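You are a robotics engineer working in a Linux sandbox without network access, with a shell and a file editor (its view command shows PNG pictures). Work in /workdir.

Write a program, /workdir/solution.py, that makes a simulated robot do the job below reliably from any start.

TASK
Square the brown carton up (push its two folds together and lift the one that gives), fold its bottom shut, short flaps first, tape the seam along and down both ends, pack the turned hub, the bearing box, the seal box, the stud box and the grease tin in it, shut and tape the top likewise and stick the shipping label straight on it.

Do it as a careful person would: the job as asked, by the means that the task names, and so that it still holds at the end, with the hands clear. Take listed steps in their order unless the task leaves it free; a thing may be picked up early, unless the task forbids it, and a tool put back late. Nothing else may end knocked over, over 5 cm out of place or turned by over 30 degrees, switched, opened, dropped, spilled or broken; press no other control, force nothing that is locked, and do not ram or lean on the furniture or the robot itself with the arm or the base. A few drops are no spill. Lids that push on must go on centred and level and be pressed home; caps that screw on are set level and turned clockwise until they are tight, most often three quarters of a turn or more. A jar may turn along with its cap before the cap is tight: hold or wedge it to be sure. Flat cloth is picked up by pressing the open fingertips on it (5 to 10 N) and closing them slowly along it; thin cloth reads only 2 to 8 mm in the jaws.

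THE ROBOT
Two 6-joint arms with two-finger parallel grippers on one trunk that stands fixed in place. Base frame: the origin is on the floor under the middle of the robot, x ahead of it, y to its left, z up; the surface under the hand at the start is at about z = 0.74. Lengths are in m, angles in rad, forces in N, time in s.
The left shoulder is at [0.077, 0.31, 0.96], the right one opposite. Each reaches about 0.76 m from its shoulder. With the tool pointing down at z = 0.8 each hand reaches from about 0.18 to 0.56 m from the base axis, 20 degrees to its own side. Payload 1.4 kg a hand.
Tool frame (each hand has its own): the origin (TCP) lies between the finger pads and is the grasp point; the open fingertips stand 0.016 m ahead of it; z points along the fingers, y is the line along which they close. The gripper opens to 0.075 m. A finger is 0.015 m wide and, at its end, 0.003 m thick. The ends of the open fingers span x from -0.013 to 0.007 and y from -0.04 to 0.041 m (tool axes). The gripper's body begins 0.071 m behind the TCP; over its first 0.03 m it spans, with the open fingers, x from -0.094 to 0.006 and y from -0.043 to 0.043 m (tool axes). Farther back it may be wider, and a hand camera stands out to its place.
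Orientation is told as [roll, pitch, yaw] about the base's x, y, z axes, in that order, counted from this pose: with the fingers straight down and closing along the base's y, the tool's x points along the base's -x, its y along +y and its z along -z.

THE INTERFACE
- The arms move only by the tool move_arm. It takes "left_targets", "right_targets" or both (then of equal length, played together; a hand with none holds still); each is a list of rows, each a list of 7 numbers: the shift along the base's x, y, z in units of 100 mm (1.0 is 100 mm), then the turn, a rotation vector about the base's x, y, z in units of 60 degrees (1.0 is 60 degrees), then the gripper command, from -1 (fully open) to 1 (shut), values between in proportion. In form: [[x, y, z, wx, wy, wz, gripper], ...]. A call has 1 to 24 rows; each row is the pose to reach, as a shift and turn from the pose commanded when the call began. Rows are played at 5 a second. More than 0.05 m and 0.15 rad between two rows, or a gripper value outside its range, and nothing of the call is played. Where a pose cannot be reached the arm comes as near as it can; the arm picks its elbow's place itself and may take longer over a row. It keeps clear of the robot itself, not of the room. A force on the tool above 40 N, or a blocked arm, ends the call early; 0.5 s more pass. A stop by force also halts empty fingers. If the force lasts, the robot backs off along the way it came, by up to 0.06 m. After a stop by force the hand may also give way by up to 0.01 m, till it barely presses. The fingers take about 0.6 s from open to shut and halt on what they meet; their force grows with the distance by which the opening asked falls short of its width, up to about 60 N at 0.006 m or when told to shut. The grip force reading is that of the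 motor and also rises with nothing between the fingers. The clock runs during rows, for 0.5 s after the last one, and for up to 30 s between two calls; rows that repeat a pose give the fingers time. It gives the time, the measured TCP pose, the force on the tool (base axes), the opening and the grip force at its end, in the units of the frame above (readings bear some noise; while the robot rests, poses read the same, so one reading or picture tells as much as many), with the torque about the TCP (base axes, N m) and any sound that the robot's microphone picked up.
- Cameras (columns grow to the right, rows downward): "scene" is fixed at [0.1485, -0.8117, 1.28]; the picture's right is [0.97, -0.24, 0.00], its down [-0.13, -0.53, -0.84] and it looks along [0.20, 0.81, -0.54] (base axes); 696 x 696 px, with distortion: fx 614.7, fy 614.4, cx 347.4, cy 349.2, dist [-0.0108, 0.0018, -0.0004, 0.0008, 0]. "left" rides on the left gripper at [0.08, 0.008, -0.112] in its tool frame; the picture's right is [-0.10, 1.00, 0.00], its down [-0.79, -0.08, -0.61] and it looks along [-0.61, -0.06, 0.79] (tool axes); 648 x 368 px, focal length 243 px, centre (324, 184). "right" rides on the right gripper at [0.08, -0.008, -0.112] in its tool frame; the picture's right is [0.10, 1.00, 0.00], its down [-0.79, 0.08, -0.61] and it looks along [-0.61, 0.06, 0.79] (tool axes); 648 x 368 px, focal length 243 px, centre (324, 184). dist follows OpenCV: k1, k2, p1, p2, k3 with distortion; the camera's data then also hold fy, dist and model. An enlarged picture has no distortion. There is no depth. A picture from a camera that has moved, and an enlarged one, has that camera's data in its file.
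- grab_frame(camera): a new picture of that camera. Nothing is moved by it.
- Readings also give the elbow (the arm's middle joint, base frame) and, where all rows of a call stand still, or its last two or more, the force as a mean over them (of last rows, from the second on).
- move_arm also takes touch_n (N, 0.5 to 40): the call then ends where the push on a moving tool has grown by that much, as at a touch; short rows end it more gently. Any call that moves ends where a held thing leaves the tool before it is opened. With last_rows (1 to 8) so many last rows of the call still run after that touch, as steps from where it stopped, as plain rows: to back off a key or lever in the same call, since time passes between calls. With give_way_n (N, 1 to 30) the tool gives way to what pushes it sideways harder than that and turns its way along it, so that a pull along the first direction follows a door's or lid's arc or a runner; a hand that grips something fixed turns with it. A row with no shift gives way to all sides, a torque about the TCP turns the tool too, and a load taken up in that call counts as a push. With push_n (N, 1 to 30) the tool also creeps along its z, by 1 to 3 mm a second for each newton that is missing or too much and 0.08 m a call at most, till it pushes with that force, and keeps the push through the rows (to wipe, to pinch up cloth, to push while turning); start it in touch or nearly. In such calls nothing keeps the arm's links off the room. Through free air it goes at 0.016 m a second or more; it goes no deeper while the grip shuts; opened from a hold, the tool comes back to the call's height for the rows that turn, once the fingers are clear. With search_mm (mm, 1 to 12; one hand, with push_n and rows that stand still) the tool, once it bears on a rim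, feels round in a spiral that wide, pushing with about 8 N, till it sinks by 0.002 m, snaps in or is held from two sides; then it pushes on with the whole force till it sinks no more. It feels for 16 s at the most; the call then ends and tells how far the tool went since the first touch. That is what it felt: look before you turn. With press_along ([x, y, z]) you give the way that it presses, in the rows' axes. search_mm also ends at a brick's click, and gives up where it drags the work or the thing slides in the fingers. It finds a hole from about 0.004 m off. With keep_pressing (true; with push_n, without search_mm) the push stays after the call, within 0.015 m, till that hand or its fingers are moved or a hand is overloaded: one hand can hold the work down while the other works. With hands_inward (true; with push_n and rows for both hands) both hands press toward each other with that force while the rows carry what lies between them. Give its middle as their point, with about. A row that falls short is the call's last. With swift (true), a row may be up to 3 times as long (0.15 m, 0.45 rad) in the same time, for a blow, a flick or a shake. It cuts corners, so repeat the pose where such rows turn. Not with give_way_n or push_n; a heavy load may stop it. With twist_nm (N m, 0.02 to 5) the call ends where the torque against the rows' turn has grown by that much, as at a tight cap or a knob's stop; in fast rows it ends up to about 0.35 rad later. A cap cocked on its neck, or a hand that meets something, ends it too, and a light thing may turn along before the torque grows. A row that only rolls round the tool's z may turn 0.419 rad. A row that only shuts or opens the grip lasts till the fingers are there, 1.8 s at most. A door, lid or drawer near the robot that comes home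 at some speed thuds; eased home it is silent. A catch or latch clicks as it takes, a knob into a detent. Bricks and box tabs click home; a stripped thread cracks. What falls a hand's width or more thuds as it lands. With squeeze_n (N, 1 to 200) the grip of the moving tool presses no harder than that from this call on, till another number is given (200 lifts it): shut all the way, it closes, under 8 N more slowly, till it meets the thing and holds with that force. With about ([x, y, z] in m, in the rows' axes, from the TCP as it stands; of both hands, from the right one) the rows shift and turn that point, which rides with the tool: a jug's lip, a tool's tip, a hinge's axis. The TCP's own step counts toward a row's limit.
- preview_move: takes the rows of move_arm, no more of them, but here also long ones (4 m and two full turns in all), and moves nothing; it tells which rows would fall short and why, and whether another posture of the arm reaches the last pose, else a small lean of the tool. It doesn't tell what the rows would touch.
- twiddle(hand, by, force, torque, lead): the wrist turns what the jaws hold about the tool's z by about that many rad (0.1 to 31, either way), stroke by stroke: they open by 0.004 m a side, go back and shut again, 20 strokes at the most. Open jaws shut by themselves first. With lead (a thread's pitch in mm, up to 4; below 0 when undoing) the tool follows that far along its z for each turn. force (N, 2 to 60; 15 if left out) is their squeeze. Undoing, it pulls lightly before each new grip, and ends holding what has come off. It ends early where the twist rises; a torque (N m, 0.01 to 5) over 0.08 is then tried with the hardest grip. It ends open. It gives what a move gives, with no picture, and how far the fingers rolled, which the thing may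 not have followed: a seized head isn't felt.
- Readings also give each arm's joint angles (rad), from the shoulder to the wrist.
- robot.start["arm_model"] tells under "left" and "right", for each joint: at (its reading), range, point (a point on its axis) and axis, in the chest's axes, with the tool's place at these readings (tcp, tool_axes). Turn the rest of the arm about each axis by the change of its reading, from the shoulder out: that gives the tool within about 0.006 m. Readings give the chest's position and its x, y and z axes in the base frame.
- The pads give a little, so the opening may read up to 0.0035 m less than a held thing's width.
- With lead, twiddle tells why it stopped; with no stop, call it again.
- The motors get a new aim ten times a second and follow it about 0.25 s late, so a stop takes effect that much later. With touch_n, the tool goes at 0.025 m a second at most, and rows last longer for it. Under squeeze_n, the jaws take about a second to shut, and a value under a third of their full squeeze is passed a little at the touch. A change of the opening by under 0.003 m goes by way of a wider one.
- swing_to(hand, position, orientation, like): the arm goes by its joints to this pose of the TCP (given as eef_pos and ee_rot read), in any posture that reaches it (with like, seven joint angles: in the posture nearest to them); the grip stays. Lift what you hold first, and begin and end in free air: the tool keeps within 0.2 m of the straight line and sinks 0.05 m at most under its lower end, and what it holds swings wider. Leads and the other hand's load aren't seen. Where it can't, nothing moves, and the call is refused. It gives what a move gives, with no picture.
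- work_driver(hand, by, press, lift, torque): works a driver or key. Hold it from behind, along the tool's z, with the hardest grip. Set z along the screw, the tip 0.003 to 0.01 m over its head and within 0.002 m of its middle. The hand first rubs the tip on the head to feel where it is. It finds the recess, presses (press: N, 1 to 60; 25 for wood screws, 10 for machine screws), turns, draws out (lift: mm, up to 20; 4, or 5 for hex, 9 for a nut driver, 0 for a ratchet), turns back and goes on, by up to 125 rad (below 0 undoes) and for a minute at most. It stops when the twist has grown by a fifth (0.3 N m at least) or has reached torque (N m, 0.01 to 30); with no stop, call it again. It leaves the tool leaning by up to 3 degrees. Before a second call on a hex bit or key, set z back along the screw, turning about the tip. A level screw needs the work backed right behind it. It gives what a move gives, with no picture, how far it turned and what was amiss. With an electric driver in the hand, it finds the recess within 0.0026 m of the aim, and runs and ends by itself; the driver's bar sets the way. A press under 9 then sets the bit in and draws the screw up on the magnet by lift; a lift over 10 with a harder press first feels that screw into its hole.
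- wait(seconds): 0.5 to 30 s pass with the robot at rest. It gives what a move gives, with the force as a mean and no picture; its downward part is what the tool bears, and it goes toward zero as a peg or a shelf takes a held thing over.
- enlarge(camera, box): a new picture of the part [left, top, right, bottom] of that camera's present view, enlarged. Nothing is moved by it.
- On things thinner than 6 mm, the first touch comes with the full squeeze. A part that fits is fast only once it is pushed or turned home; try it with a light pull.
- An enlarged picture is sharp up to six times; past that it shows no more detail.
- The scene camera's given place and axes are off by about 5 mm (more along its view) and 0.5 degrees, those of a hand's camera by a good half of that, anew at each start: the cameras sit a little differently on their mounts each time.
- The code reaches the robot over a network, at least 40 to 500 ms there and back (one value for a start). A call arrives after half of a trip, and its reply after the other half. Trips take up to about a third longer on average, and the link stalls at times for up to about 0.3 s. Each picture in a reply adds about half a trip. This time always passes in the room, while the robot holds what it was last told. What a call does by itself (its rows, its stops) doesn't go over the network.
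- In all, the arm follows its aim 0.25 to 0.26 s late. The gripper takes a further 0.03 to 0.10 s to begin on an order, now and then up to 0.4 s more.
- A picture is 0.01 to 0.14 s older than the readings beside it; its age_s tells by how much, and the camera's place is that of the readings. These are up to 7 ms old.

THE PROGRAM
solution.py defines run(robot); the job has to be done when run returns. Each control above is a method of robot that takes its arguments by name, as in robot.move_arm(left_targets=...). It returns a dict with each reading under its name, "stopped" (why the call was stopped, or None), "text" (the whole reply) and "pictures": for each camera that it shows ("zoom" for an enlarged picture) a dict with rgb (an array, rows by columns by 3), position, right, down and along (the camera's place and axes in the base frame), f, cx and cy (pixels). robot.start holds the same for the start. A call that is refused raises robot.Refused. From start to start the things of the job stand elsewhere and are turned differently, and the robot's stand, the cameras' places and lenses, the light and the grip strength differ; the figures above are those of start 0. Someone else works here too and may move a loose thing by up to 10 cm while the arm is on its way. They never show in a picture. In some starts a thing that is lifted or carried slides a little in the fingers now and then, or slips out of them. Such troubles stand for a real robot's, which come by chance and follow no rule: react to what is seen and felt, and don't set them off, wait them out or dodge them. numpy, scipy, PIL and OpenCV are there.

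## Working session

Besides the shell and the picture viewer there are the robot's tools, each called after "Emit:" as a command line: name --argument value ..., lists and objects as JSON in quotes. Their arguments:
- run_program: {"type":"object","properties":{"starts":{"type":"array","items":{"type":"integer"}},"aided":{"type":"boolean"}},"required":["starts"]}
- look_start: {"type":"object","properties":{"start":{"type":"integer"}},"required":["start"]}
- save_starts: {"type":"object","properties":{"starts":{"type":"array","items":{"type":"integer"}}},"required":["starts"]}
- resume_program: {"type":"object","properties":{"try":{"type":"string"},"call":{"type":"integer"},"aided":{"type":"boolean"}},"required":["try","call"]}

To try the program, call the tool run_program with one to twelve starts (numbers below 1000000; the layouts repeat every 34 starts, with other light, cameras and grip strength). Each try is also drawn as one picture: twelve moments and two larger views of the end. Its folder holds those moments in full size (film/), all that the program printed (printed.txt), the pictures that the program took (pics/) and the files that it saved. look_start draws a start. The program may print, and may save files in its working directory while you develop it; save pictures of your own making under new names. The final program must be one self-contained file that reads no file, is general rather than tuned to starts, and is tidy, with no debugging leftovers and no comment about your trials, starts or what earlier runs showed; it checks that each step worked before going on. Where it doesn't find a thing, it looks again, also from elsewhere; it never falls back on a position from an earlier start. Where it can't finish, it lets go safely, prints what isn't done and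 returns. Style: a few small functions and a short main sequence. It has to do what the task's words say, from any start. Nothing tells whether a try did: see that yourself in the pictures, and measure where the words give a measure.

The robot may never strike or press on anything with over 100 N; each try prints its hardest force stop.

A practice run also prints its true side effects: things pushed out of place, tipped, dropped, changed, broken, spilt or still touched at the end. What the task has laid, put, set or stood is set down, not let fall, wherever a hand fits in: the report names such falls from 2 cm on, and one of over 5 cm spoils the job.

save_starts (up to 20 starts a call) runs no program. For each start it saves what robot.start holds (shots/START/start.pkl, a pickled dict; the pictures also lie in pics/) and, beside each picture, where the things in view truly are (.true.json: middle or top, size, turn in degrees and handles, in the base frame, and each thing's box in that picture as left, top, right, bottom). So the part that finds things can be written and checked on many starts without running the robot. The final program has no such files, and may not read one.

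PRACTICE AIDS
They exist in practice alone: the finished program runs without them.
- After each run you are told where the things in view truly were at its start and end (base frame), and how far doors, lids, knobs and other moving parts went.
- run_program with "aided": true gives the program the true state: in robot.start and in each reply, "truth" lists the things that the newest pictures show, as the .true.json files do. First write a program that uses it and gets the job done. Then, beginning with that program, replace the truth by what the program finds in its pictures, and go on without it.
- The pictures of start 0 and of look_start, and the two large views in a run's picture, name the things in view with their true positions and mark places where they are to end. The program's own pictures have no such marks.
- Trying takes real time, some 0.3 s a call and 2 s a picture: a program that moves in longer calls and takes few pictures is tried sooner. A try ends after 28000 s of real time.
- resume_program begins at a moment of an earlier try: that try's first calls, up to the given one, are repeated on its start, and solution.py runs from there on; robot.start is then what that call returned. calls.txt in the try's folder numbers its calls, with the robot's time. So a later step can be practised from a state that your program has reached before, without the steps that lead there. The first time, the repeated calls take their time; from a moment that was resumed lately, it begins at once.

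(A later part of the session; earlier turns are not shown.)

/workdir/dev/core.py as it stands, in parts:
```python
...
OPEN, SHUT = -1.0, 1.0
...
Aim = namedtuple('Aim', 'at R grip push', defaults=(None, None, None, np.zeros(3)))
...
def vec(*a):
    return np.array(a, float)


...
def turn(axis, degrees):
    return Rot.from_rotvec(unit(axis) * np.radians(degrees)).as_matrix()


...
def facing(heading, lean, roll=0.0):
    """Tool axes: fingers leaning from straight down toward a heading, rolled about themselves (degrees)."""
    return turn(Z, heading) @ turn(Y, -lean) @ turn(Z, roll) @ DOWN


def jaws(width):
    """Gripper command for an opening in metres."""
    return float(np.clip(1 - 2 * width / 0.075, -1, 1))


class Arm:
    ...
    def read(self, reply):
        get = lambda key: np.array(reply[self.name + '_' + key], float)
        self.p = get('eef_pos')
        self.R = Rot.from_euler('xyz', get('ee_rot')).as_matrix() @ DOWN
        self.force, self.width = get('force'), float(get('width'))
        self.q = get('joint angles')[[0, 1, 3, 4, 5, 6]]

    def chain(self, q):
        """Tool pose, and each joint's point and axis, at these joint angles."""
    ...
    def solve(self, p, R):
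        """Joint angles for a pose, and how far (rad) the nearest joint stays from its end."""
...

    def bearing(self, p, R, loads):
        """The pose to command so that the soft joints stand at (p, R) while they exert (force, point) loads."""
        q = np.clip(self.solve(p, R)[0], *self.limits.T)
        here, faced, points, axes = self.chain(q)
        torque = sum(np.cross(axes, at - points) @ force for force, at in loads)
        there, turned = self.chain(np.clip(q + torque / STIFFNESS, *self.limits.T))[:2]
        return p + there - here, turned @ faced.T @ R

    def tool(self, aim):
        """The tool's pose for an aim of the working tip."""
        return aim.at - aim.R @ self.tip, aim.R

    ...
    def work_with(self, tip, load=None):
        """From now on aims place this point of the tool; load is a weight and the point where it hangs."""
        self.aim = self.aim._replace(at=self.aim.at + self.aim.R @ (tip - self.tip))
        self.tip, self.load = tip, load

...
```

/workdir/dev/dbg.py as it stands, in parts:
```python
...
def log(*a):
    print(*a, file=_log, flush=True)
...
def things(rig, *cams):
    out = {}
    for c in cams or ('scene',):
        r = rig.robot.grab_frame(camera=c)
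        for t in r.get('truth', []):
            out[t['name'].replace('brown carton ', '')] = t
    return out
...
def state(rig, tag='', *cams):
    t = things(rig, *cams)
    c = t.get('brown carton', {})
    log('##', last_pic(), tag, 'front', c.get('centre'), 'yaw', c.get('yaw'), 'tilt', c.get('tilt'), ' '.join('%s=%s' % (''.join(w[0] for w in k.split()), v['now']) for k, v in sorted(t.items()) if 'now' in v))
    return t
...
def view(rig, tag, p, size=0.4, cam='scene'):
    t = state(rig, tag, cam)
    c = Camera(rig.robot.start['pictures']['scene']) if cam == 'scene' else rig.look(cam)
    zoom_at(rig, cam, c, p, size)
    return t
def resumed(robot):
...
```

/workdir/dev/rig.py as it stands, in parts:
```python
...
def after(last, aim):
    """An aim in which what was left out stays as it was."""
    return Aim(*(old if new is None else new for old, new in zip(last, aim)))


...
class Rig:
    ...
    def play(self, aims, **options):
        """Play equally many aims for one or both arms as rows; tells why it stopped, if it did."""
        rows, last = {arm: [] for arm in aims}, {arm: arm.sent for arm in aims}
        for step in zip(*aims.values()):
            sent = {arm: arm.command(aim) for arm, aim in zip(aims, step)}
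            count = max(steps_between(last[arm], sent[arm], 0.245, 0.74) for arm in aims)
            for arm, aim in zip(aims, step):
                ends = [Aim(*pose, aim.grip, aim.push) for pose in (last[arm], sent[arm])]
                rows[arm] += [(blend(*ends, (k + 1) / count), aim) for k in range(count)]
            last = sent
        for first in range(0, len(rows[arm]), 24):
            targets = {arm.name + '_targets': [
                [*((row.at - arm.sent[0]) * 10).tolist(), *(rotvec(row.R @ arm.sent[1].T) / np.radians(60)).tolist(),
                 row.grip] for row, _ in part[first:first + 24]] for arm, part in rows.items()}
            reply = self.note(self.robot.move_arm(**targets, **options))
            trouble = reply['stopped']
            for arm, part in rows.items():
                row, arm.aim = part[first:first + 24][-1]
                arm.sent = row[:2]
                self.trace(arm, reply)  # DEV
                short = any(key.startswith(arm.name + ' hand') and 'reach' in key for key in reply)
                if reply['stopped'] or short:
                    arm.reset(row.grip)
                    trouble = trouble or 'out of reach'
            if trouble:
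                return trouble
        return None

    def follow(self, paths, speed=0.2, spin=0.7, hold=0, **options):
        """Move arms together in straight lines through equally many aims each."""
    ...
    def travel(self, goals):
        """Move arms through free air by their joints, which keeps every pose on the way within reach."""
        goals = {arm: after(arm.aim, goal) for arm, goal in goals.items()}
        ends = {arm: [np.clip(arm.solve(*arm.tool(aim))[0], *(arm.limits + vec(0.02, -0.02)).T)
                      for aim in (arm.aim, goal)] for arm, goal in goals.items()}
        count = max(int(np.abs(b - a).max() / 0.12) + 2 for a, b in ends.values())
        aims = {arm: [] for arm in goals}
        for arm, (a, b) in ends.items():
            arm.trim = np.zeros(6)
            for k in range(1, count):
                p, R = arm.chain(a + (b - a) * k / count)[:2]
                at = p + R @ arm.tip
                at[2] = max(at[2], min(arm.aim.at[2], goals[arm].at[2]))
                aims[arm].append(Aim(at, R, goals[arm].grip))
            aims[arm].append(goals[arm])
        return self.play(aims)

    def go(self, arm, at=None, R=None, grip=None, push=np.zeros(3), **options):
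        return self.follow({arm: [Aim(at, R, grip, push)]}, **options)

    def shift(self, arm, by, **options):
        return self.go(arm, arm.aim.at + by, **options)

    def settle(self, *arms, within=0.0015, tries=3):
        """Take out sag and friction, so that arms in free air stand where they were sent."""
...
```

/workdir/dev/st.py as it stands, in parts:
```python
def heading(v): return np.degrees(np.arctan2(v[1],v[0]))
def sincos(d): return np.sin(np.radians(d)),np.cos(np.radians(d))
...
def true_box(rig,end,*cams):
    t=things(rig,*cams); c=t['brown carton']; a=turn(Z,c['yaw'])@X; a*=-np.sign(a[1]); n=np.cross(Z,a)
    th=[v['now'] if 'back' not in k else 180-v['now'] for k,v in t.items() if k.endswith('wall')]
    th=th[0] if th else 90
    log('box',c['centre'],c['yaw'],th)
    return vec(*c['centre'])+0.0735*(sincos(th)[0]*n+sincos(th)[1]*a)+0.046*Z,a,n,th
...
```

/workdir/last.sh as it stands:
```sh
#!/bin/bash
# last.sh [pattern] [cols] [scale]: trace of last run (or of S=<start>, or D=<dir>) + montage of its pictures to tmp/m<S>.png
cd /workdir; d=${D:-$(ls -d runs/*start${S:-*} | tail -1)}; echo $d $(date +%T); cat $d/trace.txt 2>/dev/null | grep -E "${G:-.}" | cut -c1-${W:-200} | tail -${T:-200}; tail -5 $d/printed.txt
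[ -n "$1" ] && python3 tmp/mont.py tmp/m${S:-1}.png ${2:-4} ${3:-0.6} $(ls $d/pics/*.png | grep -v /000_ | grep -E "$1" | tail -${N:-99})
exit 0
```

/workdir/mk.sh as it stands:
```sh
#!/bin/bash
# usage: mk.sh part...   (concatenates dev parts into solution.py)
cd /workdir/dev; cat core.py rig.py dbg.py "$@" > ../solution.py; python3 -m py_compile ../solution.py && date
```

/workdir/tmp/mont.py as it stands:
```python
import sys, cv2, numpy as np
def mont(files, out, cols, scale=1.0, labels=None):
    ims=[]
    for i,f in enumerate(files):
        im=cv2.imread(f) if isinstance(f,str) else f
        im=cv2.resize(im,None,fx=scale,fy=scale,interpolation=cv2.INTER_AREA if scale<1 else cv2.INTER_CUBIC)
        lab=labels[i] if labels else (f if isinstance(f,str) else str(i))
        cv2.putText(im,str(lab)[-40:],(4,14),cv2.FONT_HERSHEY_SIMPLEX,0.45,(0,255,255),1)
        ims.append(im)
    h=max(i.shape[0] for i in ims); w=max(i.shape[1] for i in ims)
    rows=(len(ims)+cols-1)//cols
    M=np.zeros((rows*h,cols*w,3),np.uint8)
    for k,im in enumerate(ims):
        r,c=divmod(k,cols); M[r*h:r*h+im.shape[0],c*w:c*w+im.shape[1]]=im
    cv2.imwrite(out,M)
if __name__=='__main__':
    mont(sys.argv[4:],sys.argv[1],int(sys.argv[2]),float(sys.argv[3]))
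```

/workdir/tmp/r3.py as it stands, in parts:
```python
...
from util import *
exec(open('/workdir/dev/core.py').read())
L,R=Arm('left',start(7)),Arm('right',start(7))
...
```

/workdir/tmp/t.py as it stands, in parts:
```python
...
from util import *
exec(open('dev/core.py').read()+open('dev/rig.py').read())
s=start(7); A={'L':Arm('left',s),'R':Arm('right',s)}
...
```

```bash
cd /workdir && S=41 ./last.sh zoom 4 0.55
```

```text
runs/022_start41 14:16:33
keys ['stopped', 'text', 'time', 'left_eef_pos', 'left_ee_rot', 'left_force', 'left_moment', 'left_width', 'left_gripper_force', 'left_joint angles', 'left_elbow', 'right_eef_pos', 'right_ee_rot', 'ri
box [0.352, -0.125, 0.861] -98.0 87.4
1.1829164474145455 0.9125314682284345
L t124 at 331,-96,967 e 0,-1,4 d -1,-1,0 F -1,2,-2 w0.2 
R t124 at 517,-185,967 e 0,-3,3 d 0,0,0 F 0,0,0 w0.0 
L t125 at 330,-95,964 e -1,0,1 d 0,0,0 F 0,1,0 w0.2 
R t125 at 519,-182,967 e 2,0,4 d 0,-1,0 F 0,-1,1 w0.0 
R t126 at 519,-182,964 e 2,0,1 d 0,0,0 F -1,0,0 w0.0 
R t127 at 519,-182,964 e 1,0,1 d 0,0,0 F 0,-2,0 w0.0 
## 105  front [0.345, -0.099, 0.861] yaw -90.0 tilt 90 bbf=0.2 btf=1.2 bw=87.6 fbf=-1.4 ftf=-0.4 lbf=90.4 ltf=0.9 lw=92.4 rbf=90.1 rtf=-0.0 rw=92.4
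L t129 at 351,-94,968 e 0,4,1 d 0,0,1 F -2,0,0 w0.2 
R t129 at 493,-179,961 e -4,0,-6 d 0,2,0 F 0,-1,-1 w0.0 
## 108 0 front [0.365, -0.055, 0.861] yaw -108.0 tilt 90 bbf=6.1 btf=0.8 bw=87.6 fbf=4.7 ftf=-0.2 lbf=90.3 ltf=1.4 lw=92.4 rbf=90.1 rtf=-0.0 rw=92.4
L t132 at 369,-92,963 e -2,8,-1 d 1,0,1 F -6,5,1 w0.2 
R t132 at 478,-183,959 e 1,-7,-4 d -1,1,-1 F 4,-3,2 w0.0 
## 110 20 front [0.392, -0.042, 0.861] yaw -121.0 tilt 90 bbf=13.6 btf=0.7 bw=87.6 fbf=11.1 ftf=-0.2 lbf=90.3 lw=92.4 rbf=90.1 rtf=-0.0 rw=92.4
L t134 at 384,-100,957 e -5,4,4 d 0,0,0 F -5,2,5 w0.2 
R t134 at 468,-179,955 e 9,-6,2 d -1,-2,-1 F 6,-3,5 w0.0 
## 112 40 front [0.395, -0.042, 0.861] yaw -122.0 tilt 90 bbf=23.4 btf=1.4 bw=87.6 fbf=29.7 ftf=-0.5 lbf=90.3 lw=92.4 rbf=90.1 rtf=-0.0 rw=92.4
L t136 at 395,-106,945 e -8,-1,8 d 0,0,0 F -4,2,7 w0.2 
R t136 at 463,-177,946 e 17,-5,9 d -1,-4,-1 F 4,-1,7 w0.0 
## 114 60 front [0.395, -0.041, 0.861] yaw -122.0 tilt 90 bbf=34.2 btf=1.1 bw=87.6 fbf=52.5 ftf=-0.2 lbf=90.3 lw=92.4 rbf=90.1 rtf=-0.0 rw=92.4
L t138 at 405,-104,922 e -3,2,-1 d 0,0,0 F -1,0,6 w0.2 
R t138 at 451,-177,925 e 11,-6,2 d -1,-2,-1 F 2,-2,7 w0.0 
## 116 75 front [0.369, -0.02, 0.86] yaw -128.0 tilt 90 bbf=17.6 btf=-3.1 bw=87.6 fbf=90.3 ftf=10.6 lbf=90.3 ltf=1.5 lw=92.4 rbf=90.1 rtf=-0.0 rw=92.4
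L t140 at 405,-105,908 e -6,1,1 d 0,1,0 F -1,0,9 w0.2 
R t140 at 414,-183,877 e -24,-12,-30 d -3,7,-2 F 1,0,1 w0.0 
## 118 90 front [0.362, -0.007, 0.861] yaw -133.0 tilt 90 bbf=15.9 btf=-2.3 bw=88.4 fbf=90.6 ftf=2.7 lbf=93.2 ltf=1.4 lw=91.6 rbf=98.8 rtf=-0.0 rw=91.6
L t142 at 406,-112,905 e -3,-6,14 d -2,-1,-1 F 1,-1,11 w0.2 
R t142 at 423,-183,867 e -17,-12,-25 d -3,5,-2 F -2,-2,3 w0.0 
## 120 105 front [0.364, -0.008, 0.861] yaw -133.0 tilt 90 bbf=15.9 btf=-0.8 bw=88.4 fbf=90.7 ftf=1.2 lbf=94.3 ltf=1.4 lw=91.6 rbf=101.3 rtf=-0.0 rw=91.6
L t144 at 407,-116,903 e 5,-11,26 d -4,-2,-1 F 2,1,11 w0.2 
R t144 at 434,-179,867 e -12,-7,-10 d -2,3,0 F -6,-5,8 w0.0 
## 122 120 front [0.365, -0.009, 0.861] yaw -132.0 tilt 90 bbf=15.4 btf=-0.1 bw=88.1 fbf=90.7 ftf=0.6 lbf=94.2 ltf=1.4 lw=91.9 rbf=103.1 rtf=-0.0 rw=91.9
## 123  front [0.365, -0.009, 0.861] yaw -132.0 tilt 90 bbf=15.4 btf=-0.1 bw=88.1 fbf=90.7 ftf=0.6 lbf=94.2 ltf=1.4 lw=91.9 rbf=103.1 rtf=-0.0 rw=91.9
L t156 at 381,-103,957 e 0,0,-2 d 0,0,0 F 1,0,1 w0.2 
R t156 at 464,-172,954 e -4,3,-5 d 0,1,0 F -1,0,-1 w0.0 
## 128 free front [0.358, -0.004, 0.861] yaw -133.0 tilt 90 bbf=14.5 btf=-0.9 bw=88.2 fbf=52.4 ftf=1.9 lbf=90.3 ltf=1.4 lw=91.8 rbf=90.1 rtf=-0.0 rw=91.8
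L t159 at 404,-94,921 e 2,11,-16 d 3,1,2 F -1,0,3 w0.2 
R t159 at 399,-173,898 e -47,-1,-39 d -1,13,0 F 1,0,0 w0.0 
## 131 60 front [0.36, 0.014, 0.861] yaw -135.0 tilt 90 bbf=14.5 btf=-0.8 bw=92.6 fbf=72.6 ftf=1.6 lbf=90.2 ltf=1.4 lw=87.4 rbf=90.0 rtf=-0.0 rw=87.4
L t162 at 403,-96,895 e -8,10,-12 d 3,2,1 F 1,0,6 w0.2 
R t162 at 403,-179,870 e -35,-8,-37 d -3,10,-1 F -3,-1,1 w0.0 
## 133 90 front [0.358, 0.016, 0.861] yaw -135.0 tilt 90 bbf=14.5 btf=-0.1 bw=92.5 fbf=90.3 ftf=3.5 lbf=90.2 lw=87.5 rbf=108.6 rtf=-0.0 rw=87.5
L t164 at 402,-105,891 e -5,1,4 d 0,1,0 F 2,0,12 w0.2 
R t164 at 426,-182,859 e -16,-10,-28 d -3,5,-1 F 1,0,1 w0.0 
## 135 110 front [0.358, 0.016, 0.861] yaw -136.0 tilt 90 bbf=14.5 btf=1.5 bw=92.6 fbf=90.3 ftf=1.8 lbf=90.2 ltf=1.4 lw=87.4 rbf=109.4 rtf=-0.0 rw=87.4
L t231 at 381,-103,957 e 1,-1,-2 d 0,0,0 F 0,0,0 w0.2 
R t231 at 463,-173,955 e -5,2,-3 d 0,1,0 F -1,0,0 w0.0 
## 141 free front [0.358, 0.014, 0.861] yaw -137.0 tilt 90 bbf=14.5 btf=0.6 bw=92.6 fbf=53.4 ftf=0.7 lbf=90.2 ltf=1.3 lw=87.4 rbf=90.2 rtf=-0.0 rw=87.4
## 145 later front [0.358, 0.014, 0.861] yaw -137.0 tilt 90 bbf=14.5 btf=0.6 bw=92.6 fbf=53.4 ftf=0.7 lbf=90.2 lw=87.4 rbf=90.2 rtf=-0.0 rw=87.4
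```

View /workdir/tmp/m41.png

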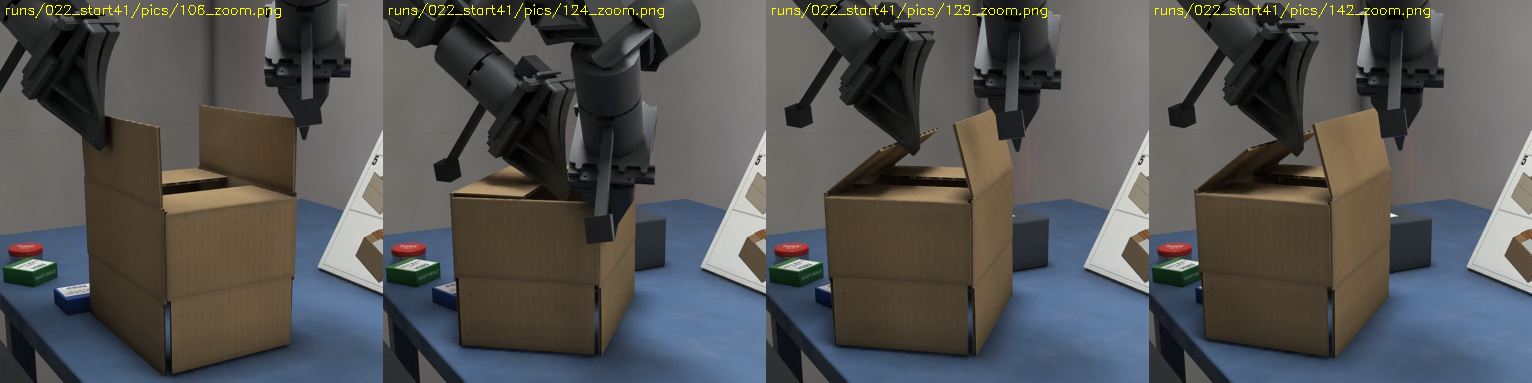

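```bash
cd /workdir
cat > dev/e.py <<'EOF'
def get_gun(rig):
    L,R=rig.left,rig.right
    rig.travel({R:Aim(vec(.40,-.5,.98),facing(-20,15),OPEN)})
    t=things(rig,'right')['red tape gun']; o=vec(*t['centre']); yaw=t['yaw']; log(t)
    R.work_with(np.zeros(3))
    G=turn(Z,yaw); g=o+G@vec(-.045,-.017,0); g[2]=.768
    rig.travel({R:Aim(g+.08*Z,facing(yaw,30),OPEN)}); rig.settle(R); rig.go(R,g,speed=.1); rig.settle(R); rig.go(R,grip=SHUT,hold=3)
    piv=o+G@vec(.03,0,0); T=lambda a: Aim(piv+turn(Z,a)@(g-piv),facing(yaw+a,30))
    rig.follow({R:[T(a) for a in (10,20,30,40)]},speed=.08,spin=.4); rig.settle(R); rig.go(R,grip=OPEN,hold=3); rig.shift(R,.1*Z)
    t=things(rig,'right')['red tape gun']; o=vec(*t['centre']); yaw=t['yaw']; log(t)
    G=turn(Z,yaw); g=o+G@vec(-.057,-.017,0); g[2]=.768
    rig.travel({R:Aim(g+.1*Z,facing(yaw,15,180),OPEN)}); rig.settle(R); rig.go(R,g,speed=.1); rig.settle(R); rig.go(R,grip=SHUT,hold=3)
    t=things(rig,'right')['red tape gun']; o=vec(*t['centre']); G=turn(Z,t['yaw']); log(t)
    rel=G.T@R.R; roller=o+G@vec(.1415,-.0505,0); com=o+G@vec(.03,0,0)
    R.work_with(R.R.T@(roller-R.p),(4.2,R.R.T@(com-R.p)))
    log('rel',rel.round(4).tolist(),'tip',R.tip.round(4).tolist(),'load',R.load[1].round(4).tolist())
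    rig.shift(R,.2*Z,speed=.1)
    return rel
def run(robot):
    rig=resumed(robot); L,R=rig.left,rig.right
    c,a,n,th=true_box(rig,'bottom'); d=heading(a)
    def arc(out,deg,r,side,Rm,f=1): 
        s,co=sincos(deg); F=f*min(.15+.003*max(deg,0),.35)/r*(deg>=0)
        return Aim(c+side*np.interp(deg,(10,50,90),(-.008,.005,.025))+.078*out+r*(co*Z-s*out),Rm,None,F*(-co*out-s*Z))
    RL,RR=facing(d+15,45),facing(d+188,45)
    pl=lambda x,f=1: arc(-n,x,.06,-a,RL,f); pr=lambda x,f=1: arc(n,x,.06,a,RR,f)
    log(L.solve(*L.tool(pl(-20)))[1],R.solve(*R.tool(pr(-20)))[1])
    rig.follow({L:[Aim(c-.07*a+.12*Z),Aim(pl(-25).at+.07*Z,RL),pl(-25)],R:[Aim(c+.07*a+.12*Z),Aim(pr(-25).at+.07*Z,RR),pr(-25)]},speed=.15); rig.settle(L,R)
    state(rig)
    for x in (0,20,40,60,75,90):
        rig.follow({L:[pl(x)],R:[pr(x)]},speed=.05,spin=.3); state(rig,str(x))
    view(rig,'',c,.4)
    rig.follow({L:[pl(x,0) for x in (70,50,30)]+[Aim(c-.1*a+.1*Z)],R:[pr(x,0) for x in (70,50,30)]+[Aim(c+.1*a+.12*Z)]},speed=.08); view(rig,'free',c,.4)
    rel=get_gun(rig)
    c,a,n,th=true_box(rig,'bottom'); d=heading(a)
    rig.go(L,c-.06*a+.07*Z,facing(d,50),jaws(.06)); rig.settle(L)
    rig.go(L,c-.06*a+.002*Z,push=-14*Z,speed=.04,hold=1); view(rig,'held',c,.4)
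EOF
./mk.sh st.py e.py
```

```text
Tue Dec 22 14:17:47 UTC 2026
```

Emit:
resume_program --try "020_start41" --call 76 --aided true

```text
start 41: the program crashed; ended at 151 s after 26 calls; force stops 0; side effects: none; picture: runs/023_start41/film.png
truly, at the start (base frame, m): brown carton middle [0.45, -0.125, 0.742], turned -90.0 degrees; turned hub middle [0.49, 0.199, 0.755], turned 74.0 degrees; brown carton inside top [0.41, -0.125, 0.818], turned -90.0 degrees; bearing box middle [0.346, 0.024, 0.75], turned 169.0 degrees; seal box middle [0.321, 0.172, 0.751], turned 34.0 degrees; stud box middle [0.478, 0.04, 0.754], turned -144.0 degrees; grease tin middle [0.338, 0.253, 0.753], turned -25.0 degrees; shipping label middle [0.568, 0.11, 0.815], turned -90.0 degrees; brown carton left bottom flap middle [0.37, -0.095, 0.748], turned to 0.0 degrees (shut 90.0, open 0.0); brown carton front bottom flap middle [0.366, -0.125, 0.742], turned to 0.0 degrees (shut 90.0, open 0.0); brown carton back bottom flap middle [0.366, -0.275, 0.751], turned to 0.0 degrees (shut 90.0, open 0.0); brown carton left wall middle [0.45, -0.095, 0.748], turned to 2.0 degrees (shut 90.0, open 0.0); brown carton right bottom flap middle [0.37, -0.305, 0.744], turned to -0.0 degrees (shut 90.0, open 0.0); brown carton back wall middle [0.45, -0.275, 0.751], turned to 178.0 degrees (shut 90.0, open 0.0); brown carton right wall middle [0.45, -0.305, 0.744], turned to 2.0 degrees (shut 90.0, open 0.0); brown carton left top flap middle [0.53, -0.095, 0.748], turned to 0.0 degrees (shut 90.0, open 0.0)
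truly, at the end (base frame, m): brown carton middle [0.415, -0.116, 0.861], turned -105.0 degrees; turned hub middle [0.49, 0.199, 0.755], turned 74.0 degrees; brown carton inside top [0.489, -0.136, 0.901], turned -105.0 degrees; bearing box middle [0.345, 0.031, 0.75], turned 174.0 degrees; seal box middle [0.321, 0.172, 0.751], turned 34.0 degrees; stud box middle [0.479, 0.045, 0.754], turned -147.0 degrees; grease tin middle [0.338, 0.253, 0.753], turned -25.0 degrees; brown carton front bottom flap middle [0.416, -0.117, 0.945], turned to 1.5 degrees (shut 90.0, open 0.0); brown carton left bottom flap middle [0.504, -0.072, 0.903], turned to 90.3 degrees (shut 90.0, open 0.0); brown carton left wall middle [0.516, -0.036, 0.861], turned to 87.4 degrees (shut 90.0, open 0.0); brown carton back bottom flap middle [0.562, -0.162, 0.945], turned to -1.4 degrees (shut 90.0, open 0.0); brown carton right bottom flap middle [0.472, -0.206, 0.903], turned to 90.8 degrees (shut 90.0, open 0.0); brown carton back wall middle [0.561, -0.162, 0.861], turned to 92.6 degrees (shut 90.0, open 0.0); brown carton left top flap middle [0.516, -0.036, 0.782], turned to 0.2 degrees (shut 90.0, open 0.0); brown carton front top flap middle [0.414, -0.116, 0.778], turned to -1.0 degrees (shut 90.0, open 0.0); brown carton right wall middle [0.461, -0.242, 0.861], turned to 87.4 degrees (shut 90.0, open 0.0)
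truly, parts that move: brown carton left bottom flap turns from 90 (shut) to 0 (open) degrees: 0 at the start, 0 to 94.4 on the way, 90.3 at the end; brown carton front bottom flap turns from 90 (shut) to 0 (open) degrees: 0 at the start, -1.4 to 7.1 on the way, 1.5 at the end; brown carton back bottom flap turns from 90 (shut) to 0 (open) degrees: 0 at the start, -1.4 to 0 on the way, -1.4 at the end; brown carton left wall turns from 90 (shut) to 0 (open) degrees: 2 at the start, 2 to 88.2 on the way, 87.4 at the end; brown carton right bottom flap turns from 90 (shut) to 0 (open) degrees: -0 at the start, -0 to 104.8 on the way, 90.8 at the end; brown carton back wall turns from 90 (shut) to 0 (open) degrees: 178 at the start, 91.8 to 178 on the way, 92.6 at the end; brown carton right wall turns from 90 (shut) to 0 (open) degrees: 2 at the start, 2 to 88.2 on the way, 87.4 at the end; brown carton left top flap turns from 90 (shut) to 0 (open) degrees: 0 at the start, 0 to 0.2 on the way, 0.2 at the end
Traceback (most recent call last):
  File "solution.py", line 436, in run
    rel=get_gun(rig)
  File "solution.py", line 406, in get_gun
    t=things(rig,'right')['red tape gun']; o=vec(*t['centre']); yaw=t['yaw']; log(t)
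      ~~~~~~~~~~~~~~~~~~~^^^^^^^^^^^^^^^^
KeyError: 'red tape gun'
```

```bash
cd /workdir && S=41 ./last.sh zoom 4 0.55
```

```text
runs/023_start41 14:19:11
keys ['stopped', 'text', 'time', 'left_eef_pos', 'left_ee_rot', 'left_force', 'left_moment', 'left_width', 'left_gripper_force', 'left_joint angles', 'left_elbow', 'right_eef_pos', 'right_ee_rot', 'ri
box [0.352, -0.125, 0.861] -98.0 87.4
1.016641054875061 0.10986553336244587
L t123 at 344,-121,1030 e 23,11,69 d -2,0,-2 F 3,-2,0 w0.2  right hand out of reach, approached as far as the arm can:row 7 (row 7: joint 4 at its end (1 is at the shoulder); short by 0.009 m and 0.
R t123 at 495,-163,1033 e -33,-18,72 d 2,0,-5 F -2,1,-2 w0.0  right hand out of reach, approached as far as the arm can:row 7 (row 7: joint 4 at its end (1 is at the shoulder); short by 0.009 m and 0.
L t124 at 326,-129,974 e 5,3,13 d 0,0,0 F 2,-1,1 w0.2 
L t125 at 321,-131,965 e 0,1,3 d 0,0,0 F 1,-1,0 w0.2 
L t126 at 321,-132,962 e 0,0,0 d 0,0,0 F -1,0,0 w0.2 
## 105  front [0.352, -0.125, 0.861] yaw -98.0 tilt 90 bbf=-1.4 btf=1.3 bw=92.6 fbf=-1.4 ftf=-0.5 lbf=94.4 ltf=0.2 lw=87.4 rbf=93.6 rtf=-0.0 rw=87.4
L t129 at 359,-137,977 e 13,-1,10 d -1,-3,2 F 3,-2,1 w0.2 
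R t129 at 486,-136,965 e -17,5,-2 d 0,4,0 F 2,0,1 w0.0 
## 107 0 front [0.367, -0.127, 0.862] yaw -99.0 tilt 90 bbf=-1.4 btf=1.3 bw=92.6 fbf=0.1 ftf=-0.5 lbf=92.1 lw=87.4 rbf=92.2 rtf=-0.0 rw=87.4
L t131 at 384,-133,969 e 17,2,6 d 0,-4,2 F -2,2,-1 w0.2 
R t131 at 459,-139,954 e -22,3,-10 d -1,6,0 F 2,-1,0 w0.0 
## 109 20 front [0.389, -0.126, 0.861] yaw -100.0 tilt 90 bbf=-1.4 btf=1.3 bw=92.6 fbf=1.3 ftf=-0.5 lbf=92.0 lw=87.4 rbf=92.1 rtf=-0.0 rw=87.4
L t133 at 401,-124,948 e 16,8,-5 d 2,-3,3 F -2,2,0 w0.2 
R t133 at 437,-146,936 e -26,0,-17 d -2,8,0 F -1,0,0 w0.0 
## 111 40 front [0.408, -0.122, 0.861] yaw -103.0 tilt 90 bbf=-1.4 bw=92.6 fbf=1.7 ftf=-0.5 lbf=91.2 lw=87.4 rbf=91.0 rtf=-0.0 rw=87.4
L t135 at 395,-120,925 e -5,5,-12 d 3,-1,0 F -3,-2,2 w0.2 
R t135 at 432,-153,913 e -17,-1,-24 d -3,6,0 F 4,1,0 w0.0 
## 113 60 front [0.41, -0.122, 0.861] yaw -103.0 tilt 90 bbf=-1.4 bw=92.6 fbf=1.6 ftf=-0.5 lbf=91.2 lw=87.4 rbf=91.0 rtf=-0.0 rw=87.4
L t137 at 403,-120,925 e -4,-1,3 d 1,-1,0 F -4,-1,7 w0.2 
R t137 at 432,-161,905 e -9,-2,-17 d -3,4,0 F 1,1,1 w0.0 
## 115 75 front [0.412, -0.118, 0.861] yaw -104.0 tilt 90 bbf=-1.4 bw=92.5 fbf=4.8 ftf=-0.9 lbf=90.4 lw=87.5 rbf=93.7 rtf=-0.0 rw=87.5
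L t139 at 405,-122,927 e -5,-11,20 d -2,-3,-1 F -4,-1,9 w0.2 
R t139 at 437,-169,893 e -2,-3,-14 d -3,1,0 F 0,1,1 w0.0 
## 117 90 front [0.411, -0.117, 0.862] yaw -105.0 tilt 90 bbf=-1.4 bw=91.8 fbf=7.1 ftf=-1.0 lbf=90.3 lw=88.2 rbf=104.8 rtf=-0.0 rw=88.2
## 118  front [0.411, -0.117, 0.862] yaw -105.0 tilt 90 bbf=-1.4 bw=91.8 fbf=7.1 ftf=-1.0 lbf=90.3 lw=88.2 rbf=104.8 rtf=-0.0 rw=88.2
L t145 at 430,-51,1007 e -9,-12,0 d -1,-1,0 F 3,-2,1 w0.2  right hand out of reach, approached as far as the arm can:row 17 (row 17: joint 4 at its end (1 is at the shoulder); short by 0.009 m and 
R t145 at 422,-218,1010 e 11,20,-17 d -1,0,0 F 3,-1,2 w0.0  right hand out of reach, approached as far as the arm can:row 17 (row 17: joint 4 at its end (1 is at the shoulder); short by 0.009 m and 
## 121 free front [0.415, -0.116, 0.861] yaw -105.0 tilt 90 bbf=-1.4 bw=92.6 fbf=1.5 lbf=90.3 ltf=0.2 lw=87.4 rbf=90.8 rtf=-0.0 rw=87.4
R t150 at 399,-499,983 e -1,1,3 d 0,0,1 F -3,2,-1 w75.0 
    rel=get_gun(rig)
  File "solution.py", line 406, in get_gun
    t=things(rig,'right')['red tape gun']; o=vec(*t['centre']); yaw=t['yaw']; log(t)
      ~~~~~~~~~~~~~~~~~~~^^^^^^^^^^^^^^^^
KeyError: 'red tape gun'
```

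```bash
cd /workdir && head -30 runs/016_start7/trace.txt | cut -c1-220; ls runs/016_start7; ls runs/023_start41/pics | tail -4; python3 - <<'EOF'
import json,glob
for i in range(34):
    for c in ['scene','left','right']:
        for t in json.load(open(f'/workdir/shots/{i}/pics/000_{c}.true.json'))['things']:
            if 'gun' in t['name']: print(i,c,t)
EOF
```

```text
R t3 at 422,-544,891 e 0,0,3 d 0,0,0 F -1,2,0 w74.9 
R t6 at 442,-541,771 e 0,-1,3 d 0,0,0 F -1,1,0 w74.9 
R t6 at 441,-541,768 e -1,0,0 d 0,0,0 F 0,0,1 w74.9 
R t8 at 442,-542,768 e 0,-1,0 d 0,0,0 F -1,0,2 w21.8 
R t10 at 445,-538,767 e 3,3,-1 d 0,0,0 F -3,3,1 w21.8 
R t11 at 444,-540,768 e 2,0,0 d 0,0,0 F 1,0,-1 w21.8 
R t11 at 443,-542,768 e 0,-2,0 d 0,0,0 F 0,1,0 w21.8 
R t12 at 443,-542,768 e 0,-2,0 d 0,0,0 F 2,-1,1 w21.8 
R t14 at 442,-542,768 e -1,-2,0 d 0,0,0 F 0,0,1 w74.9 
R t15 at 440,-541,861 e -3,-1,-7 d 0,1,0 F 0,1,0 w74.9 
R t21 at 426,-530,875 e 1,0,2 d 0,0,0 F 0,0,0 w74.9 
R t22 at 437,-550,869 e 2,2,1 d 0,0,0 F -3,3,-1 w74.9 
R t24 at 437,-551,770 e 2,1,2 d 0,0,0 F -1,0,-1 w74.9 
R t25 at 436,-552,768 e 1,0,0 d 0,0,0 F 0,0,1 w74.9 
R t27 at 435,-551,766 e 0,0,-2 d 0,0,0 F 0,1,0 w21.7 
## 020 rev front [0.45, -0.125, 0.742] yaw -90.0 tilt 0 bbf=0.0 btf=0.0 bw=178.0 fbf=0.0 lbf=0.0 rbf=-0.0 rw=2.0
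{'name': 'red tape gun', 'centre': [0.461, -0.493, 0.769], 'size': [0.307, 0.125, 0.058], 'yaw': 50.0, 'tilt': 0, 'foot_top_z': [0.74, 0.798], 'handles': [[0.414, -0.576, 0.769]]} [ 0.459 -0.497  0.768]
R t29 at 592,-420,887 e 3,1,-2 d 0,0,0 F 3,-3,-4 w21.7 
L t32 at 529,-41,802 e -1,-1,2 d 0,0,0 F -1,-1,0 w0.3 
L t34 at 536,-45,761 e 6,-5,14 d -1,-1,0 F -1,0,1 w0.3 
L t35 at 533,-43,757 e 3,-3,10 d -1,-1,0 F -3,1,12 w0.3 
margin 30 (array([ 0.579,  0.179,  2.863, -1.32 ,  2.111, -0.984]), 0.19086700647421884)
R t37 at 543,-403,857 e 93,-43,57 d -79,-4,78 F 0,-3,-5 w21.7  right hand out of reach, approached as far as the arm can:row 7 (row 7: joint 6 at its end (1 is at the shoulder); short by 0.008 m and 0.
R t41 at 479,-371,833 e 29,-11,69 d 2,-7,0 F 0,1,-3 w21.7  right hand out of reach, approached as far as the arm can:row 15 (row 15: the arm would meet the robot's body; short by 0.004 m and 0.0 ra
R t42 at 480,-370,833 e 30,-10,69 d 0,0,0 F 0,0,-4 w21.7  right hand out of reach, approached as far as the arm can:row 1 (row 1: the arm would meet the robot's body; short by 0.007 m and 0.052 ra
R t43 at 480,-371,833 e 43,-59,69 d 0,0,0 F 0,0,-2 w21.7  right hand out of reach, approached as far as the arm can:row 1 (row 1: the arm would meet the robot's body; short by 0.011 m and 0.07 rad
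margin 60 (array([ 0.28 , -0.378,  2.713, -0.536,  1.718, -0.505]), 0.3410806339240544)
R t44 at 480,-371,833 e 43,-59,33 d -101,-35,79 F 0,0,-3 w21.7  right hand out of reach, approached as far as the arm can:row 1 (row 1: the arm would meet the robot's body; short by 0.017 m and 0.087 ra
R t45 at 480,-371,833 e 43,-59,69 d 0,0,0 F -1,0,-2 w21.7  right hand out of reach, approached as far as the arm can:row 1 (row 1: the arm would meet the robot's body; short by 0.013 m and 0.087 ra
R t45 at 480,-371,833 e 43,-59,69 d 0,0,0 F 0,0,-3 w21.7  right hand out of reach, approached as far as the arm can:row 1 (row 1: the arm would meet the robot's body; short by 0.009 m and 0.07 rad
calls.txt
film
film.png
pics
printed.txt
solution.py
trace.txt
122_zoom.json
122_zoom.png
124_right.json
124_right.png
```

```bash
cd /workdir && sed -n '/development only/,$p' runs/016_start7/solution.py | sed -n '45,120p'; ls runs/016_start7/pics | head -80
```

```text
    rig.travel({Rr:Rr.pose(g+0.12*Z-0.02*u,R,OPEN)}); rig.go(Rr,g,speed=0.1); rig.settle(Rr)
    rig.go(Rr,grip=SHUT,hold=4)
    T=turn(Z,40); g=g+vec(0,-.0,0); rig.go(Rr,g,T@R,speed=0.08); rig.settle(Rr); u=Rr.R@R.T@u; u[2]=0; v=np.cross(Z,u); g=Rr.p.copy(); g[2]=.768
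    o=g+0.045*u+0.017*v; ro=o+.1415*u-.0505*v; ro[2]=.769
    rig.go(Rr,grip=OPEN,hold=3); rig.shift(Rr,0.1*Z); R=facing(np.degrees(np.arctan2(u[1],u[0])),15,180)
    g=g-0.012*u
    rig.travel({Rr:Rr.pose(g+0.1*Z,R)}); rig.go(Rr,g,speed=0.1); rig.settle(Rr); rig.go(Rr,grip=SHUT,hold=4); view(rig,'rev',g,0.4); log(things(rig,'right').get('red tape gun'),o)
    G=np.c_[u,v,Z]; rel=G.T@R; Rr.tip=R.T@(ro-g); Rr.load=(4.2,R.T@(o+0.03*u-g))
    rig.shift(Rr,0.12*Z,speed=.1)
    return lambda d,a: turn(Z,d)@turn(Y,a)@turn(X,90)@rel
def B(rig,tests):
    L,Rr=rig.left,rig.right
    cam=Camera(rig.robot.start['pictures']['scene'])
    work=gun_reversed(rig)
    rig.travel({L:L.pose(vec(.53,-.04,.80),facing(-60,45,0),SHUT)}); rig.go(L,vec(.53,-.04,.747),speed=0.05); rig.go(L,push=-10*Z)
    p=vec(.45,-.36,.85); d=-75
    for a,f in tests:
        W=work(d,a); p[2]=.80; log('margin',a,Rr.solve(*Rr.pose(p,W)[:2])); rig.follow({Rr:[Rr.pose(p,W)]},speed=.1); rig.settle(Rr); p[2]=.764
        rig.go(Rr,p,speed=.04); rig.go(Rr,p,push=-f*Z,speed=.05,hold=5); zoom_at(rig,'scene',cam,p+0.02*Z,0.12); rig.look('right')
        p=p-0.05*turn(Z,d)@X; rig.go(Rr,p,push=-f*Z,speed=.04); zoom_at(rig,'scene',cam,p+0.02*Z,0.16)
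    p=p+vec(0,0.02,.05); rig.go(Rr,p,speed=.05); zoom_at(rig,'scene',cam,p,0.25); state(rig,'end')
def run(robot):
    rig=Rig(robot); k=start_no()//34
    [lambda:B(rig,((30,12),(60,12))),lambda:B(rig,((90,12),(60,8))),lambda:B(rig,((120,6),(90,6)))][k]()
000_left.json
000_left.png
000_right.json
000_right.png
000_scene.json
000_scene.png
020_scene.json
020_scene.png
021_zoom.json
021_zoom.png
022_right.json
022_right.png
032_zoom.json
032_zoom.png
033_right.json
033_right.png
036_zoom.json
036_zoom.png
040_zoom.json
040_zoom.png
041_right.json
041_right.png
043_zoom.json
043_zoom.png
045_zoom.json
045_zoom.png
046_scene.json
046_scene.png
```

View /workdir/runs/023_start41/pics/124_right.png

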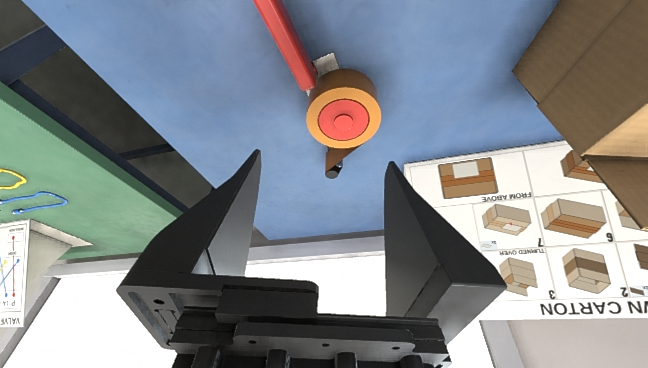

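```bash
cd /workdir && python3 - <<'EOF'
import re
s=open('dev/core.py').read()
s=s.replace('''    def bearing(self''','''    def reachable(self, aim):
        """The aim with the tool turned as little as it takes to bring it within reach."""
        R = aim.R
        for _ in range(40):
            p = aim.at - R @ self.tip
            q, room = self.solve(p, R)
            if room >= 0.03:
                break
            if q[2] < 0.43:
                R = turn(np.cross(R[:, 2], aim.at - self.shoulder), 2) @ R
            else:
                R = self.chain(np.clip(q, *(self.limits + vec(0.035, -0.035)).T))[1]
        return aim._replace(R=R)

    def bearing(self''')
open('dev/core.py','w').write(s)
s=open('dev/rig.py').read()
s=s.replace('''        for step in zip(*aims.values()):
            sent =''','''        for step in zip(*aims.values()):
            step = [arm.reachable(aim) for arm, aim in zip(aims, step)]
            sent =''')
s=s.replace("goals = {arm: after(arm.aim, goal) for arm, goal in goals.items()}","goals = {arm: arm.reachable(after(arm.aim, goal)) for arm, goal in goals.items()}")
open('dev/rig.py','w').write(s)
s=open('dev/e.py').read()
s=s.replace("""    t=things(rig,'right')['red tape gun']; o=vec(*t['centre']); yaw=t['yaw']; log(t)
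    R.work_with""","""    o=vec(.484,-.516,.769); yaw=10
    R.work_with""")
s=s.replace("""    t=things(rig,'right')['red tape gun']; o=vec(*t['centre']); yaw=t['yaw']; log(t)
    G=turn(Z,yaw); g=o+G@vec(-.057""","""    o=piv+turn(Z,40)@(o-piv); yaw+=40
    G=turn(Z,yaw); g=o+G@vec(-.057""")
s=s.replace("t=things(rig,'right')['red tape gun'];","t=things(rig,'right').get('red tape gun',{'centre':o,'yaw':yaw});")
s=s.replace("facing(d+188,45)","facing(d+180,42)")
open('dev/e.py','w').write(s)
EOF
./mk.sh st.py e.py
```

```text
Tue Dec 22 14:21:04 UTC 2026
```

Emit:
resume_program --try "020_start41" --call 76 --aided true

```text
start 41: the program ran to its end; ended at 198 s after 54 calls; force stops 0; side effects: kit carton back bottom is still touched; kit carton front bottom is still touched; kit gun is still touched; picture: runs/024_start41/film.png
truly, at the start (base frame, m): brown carton middle [0.45, -0.125, 0.742], turned -90.0 degrees; turned hub middle [0.49, 0.199, 0.755], turned 74.0 degrees; brown carton inside top [0.41, -0.125, 0.818], turned -90.0 degrees; bearing box middle [0.346, 0.024, 0.75], turned 169.0 degrees; seal box middle [0.321, 0.172, 0.751], turned 34.0 degrees; stud box middle [0.478, 0.04, 0.754], turned -144.0 degrees; grease tin middle [0.338, 0.253, 0.753], turned -25.0 degrees; shipping label middle [0.568, 0.11, 0.815], turned -90.0 degrees; brown carton left bottom flap middle [0.37, -0.095, 0.748], turned to 0.0 degrees (shut 90.0, open 0.0); brown carton front bottom flap middle [0.366, -0.125, 0.742], turned to 0.0 degrees (shut 90.0, open 0.0); brown carton back bottom flap middle [0.366, -0.275, 0.751], turned to 0.0 degrees (shut 90.0, open 0.0); brown carton left wall middle [0.45, -0.095, 0.748], turned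 to 2.0 degrees (shut 90.0, open 0.0); brown carton right bottom flap middle [0.37, -0.305, 0.744], turned to -0.0 degrees (shut 90.0, open 0.0); brown carton back wall middle [0.45, -0.275, 0.751], turned to 178.0 degrees (shut 90.0, open 0.0); brown carton right wall middle [0.45, -0.305, 0.744], turned to 2.0 degrees (shut 90.0, open 0.0); brown carton left top flap middle [0.53, -0.095, 0.748], turned to 0.0 degrees (shut 90.0, open 0.0)
truly, at the end (base frame, m): brown carton middle [0.346, -0.13, 0.861], turned -100.0 degrees; brown carton inside top [0.422, -0.143, 0.901], turned -100.0 degrees; bearing box middle [0.345, 0.031, 0.75], turned 174.0 degrees; seal box middle [0.321, 0.172, 0.751], turned 34.0 degrees; grease tin middle [0.338, 0.253, 0.753], turned -25.0 degrees; brown carton left bottom flap middle [0.432, -0.077, 0.903], turned to 90.3 degrees (shut 90.0, open 0.0); brown carton left wall middle [0.439, -0.039, 0.861], turned to 89.2 degrees (shut 90.0, open 0.0); brown carton front bottom flap middle [0.383, -0.137, 0.907], turned to 90.3 degrees (shut 90.0, open 0.0); red tape gun middle [0.497, -0.531, 0.958], turned 48.0 degrees; brown carton back bottom flap middle [0.459, -0.152, 0.907], turned to 90.3 degrees (shut 90.0, open 0.0); brown carton back wall middle [0.497, -0.158, 0.861], turned to 90.8 degrees (shut 90.0, open 0.0); brown carton right bottom flap middle [0.41, -0.212, 0.903], turned to 90.1 degrees (shut 90.0, open 0.0); brown carton left top flap middle [0.439, -0.039, 0.781], turned to 0.2 degrees (shut 90.0, open 0.0); brown carton back top flap middle [0.497, -0.158, 0.778], turned to 0.6 degrees (shut 90.0, open 0.0); brown carton front top flap middle [0.346, -0.131, 0.778], turned to 0.6 degrees (shut 90.0, open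 0.0); brown carton right wall middle [0.404, -0.25, 0.861], turned to 89.2 degrees (shut 90.0, open 0.0)
truly, parts that move: brown carton left bottom flap turns from 90 (shut) to 0 (open) degrees: 0 at the start, 0 to 94.4 on the way, 90.3 at the end; brown carton front bottom flap turns from 90 (shut) to 0 (open) degrees: 0 at the start, -1.4 to 90.3 on the way, 90.3 at the end; brown carton back bottom flap turns from 90 (shut) to 0 (open) degrees: 0 at the start, -1.4 to 90.3 on the way, 90.3 at the end; brown carton left wall turns from 90 (shut) to 0 (open) degrees: 2 at the start, 2 to 89.2 on the way, 89.2 at the end; brown carton right bottom flap turns from 90 (shut) to 0 (open) degrees: -0 at the start, -0 to 93.6 on the way, 90.1 at the end; brown carton back wall turns from 90 (shut) to 0 (open) degrees: 178 at the start, 90.8 to 178 on the way, 90.8 at the end; brown carton right wall turns from 90 (shut) to 0 (open) degrees: 2 at the start, 2 to 89.2 on the way, 89.2 at the end; brown carton left top flap turns from 90 (shut) to 0 (open) degrees: 0 at the start, 0 to 0.2 on the way, 0.2 at the end
```

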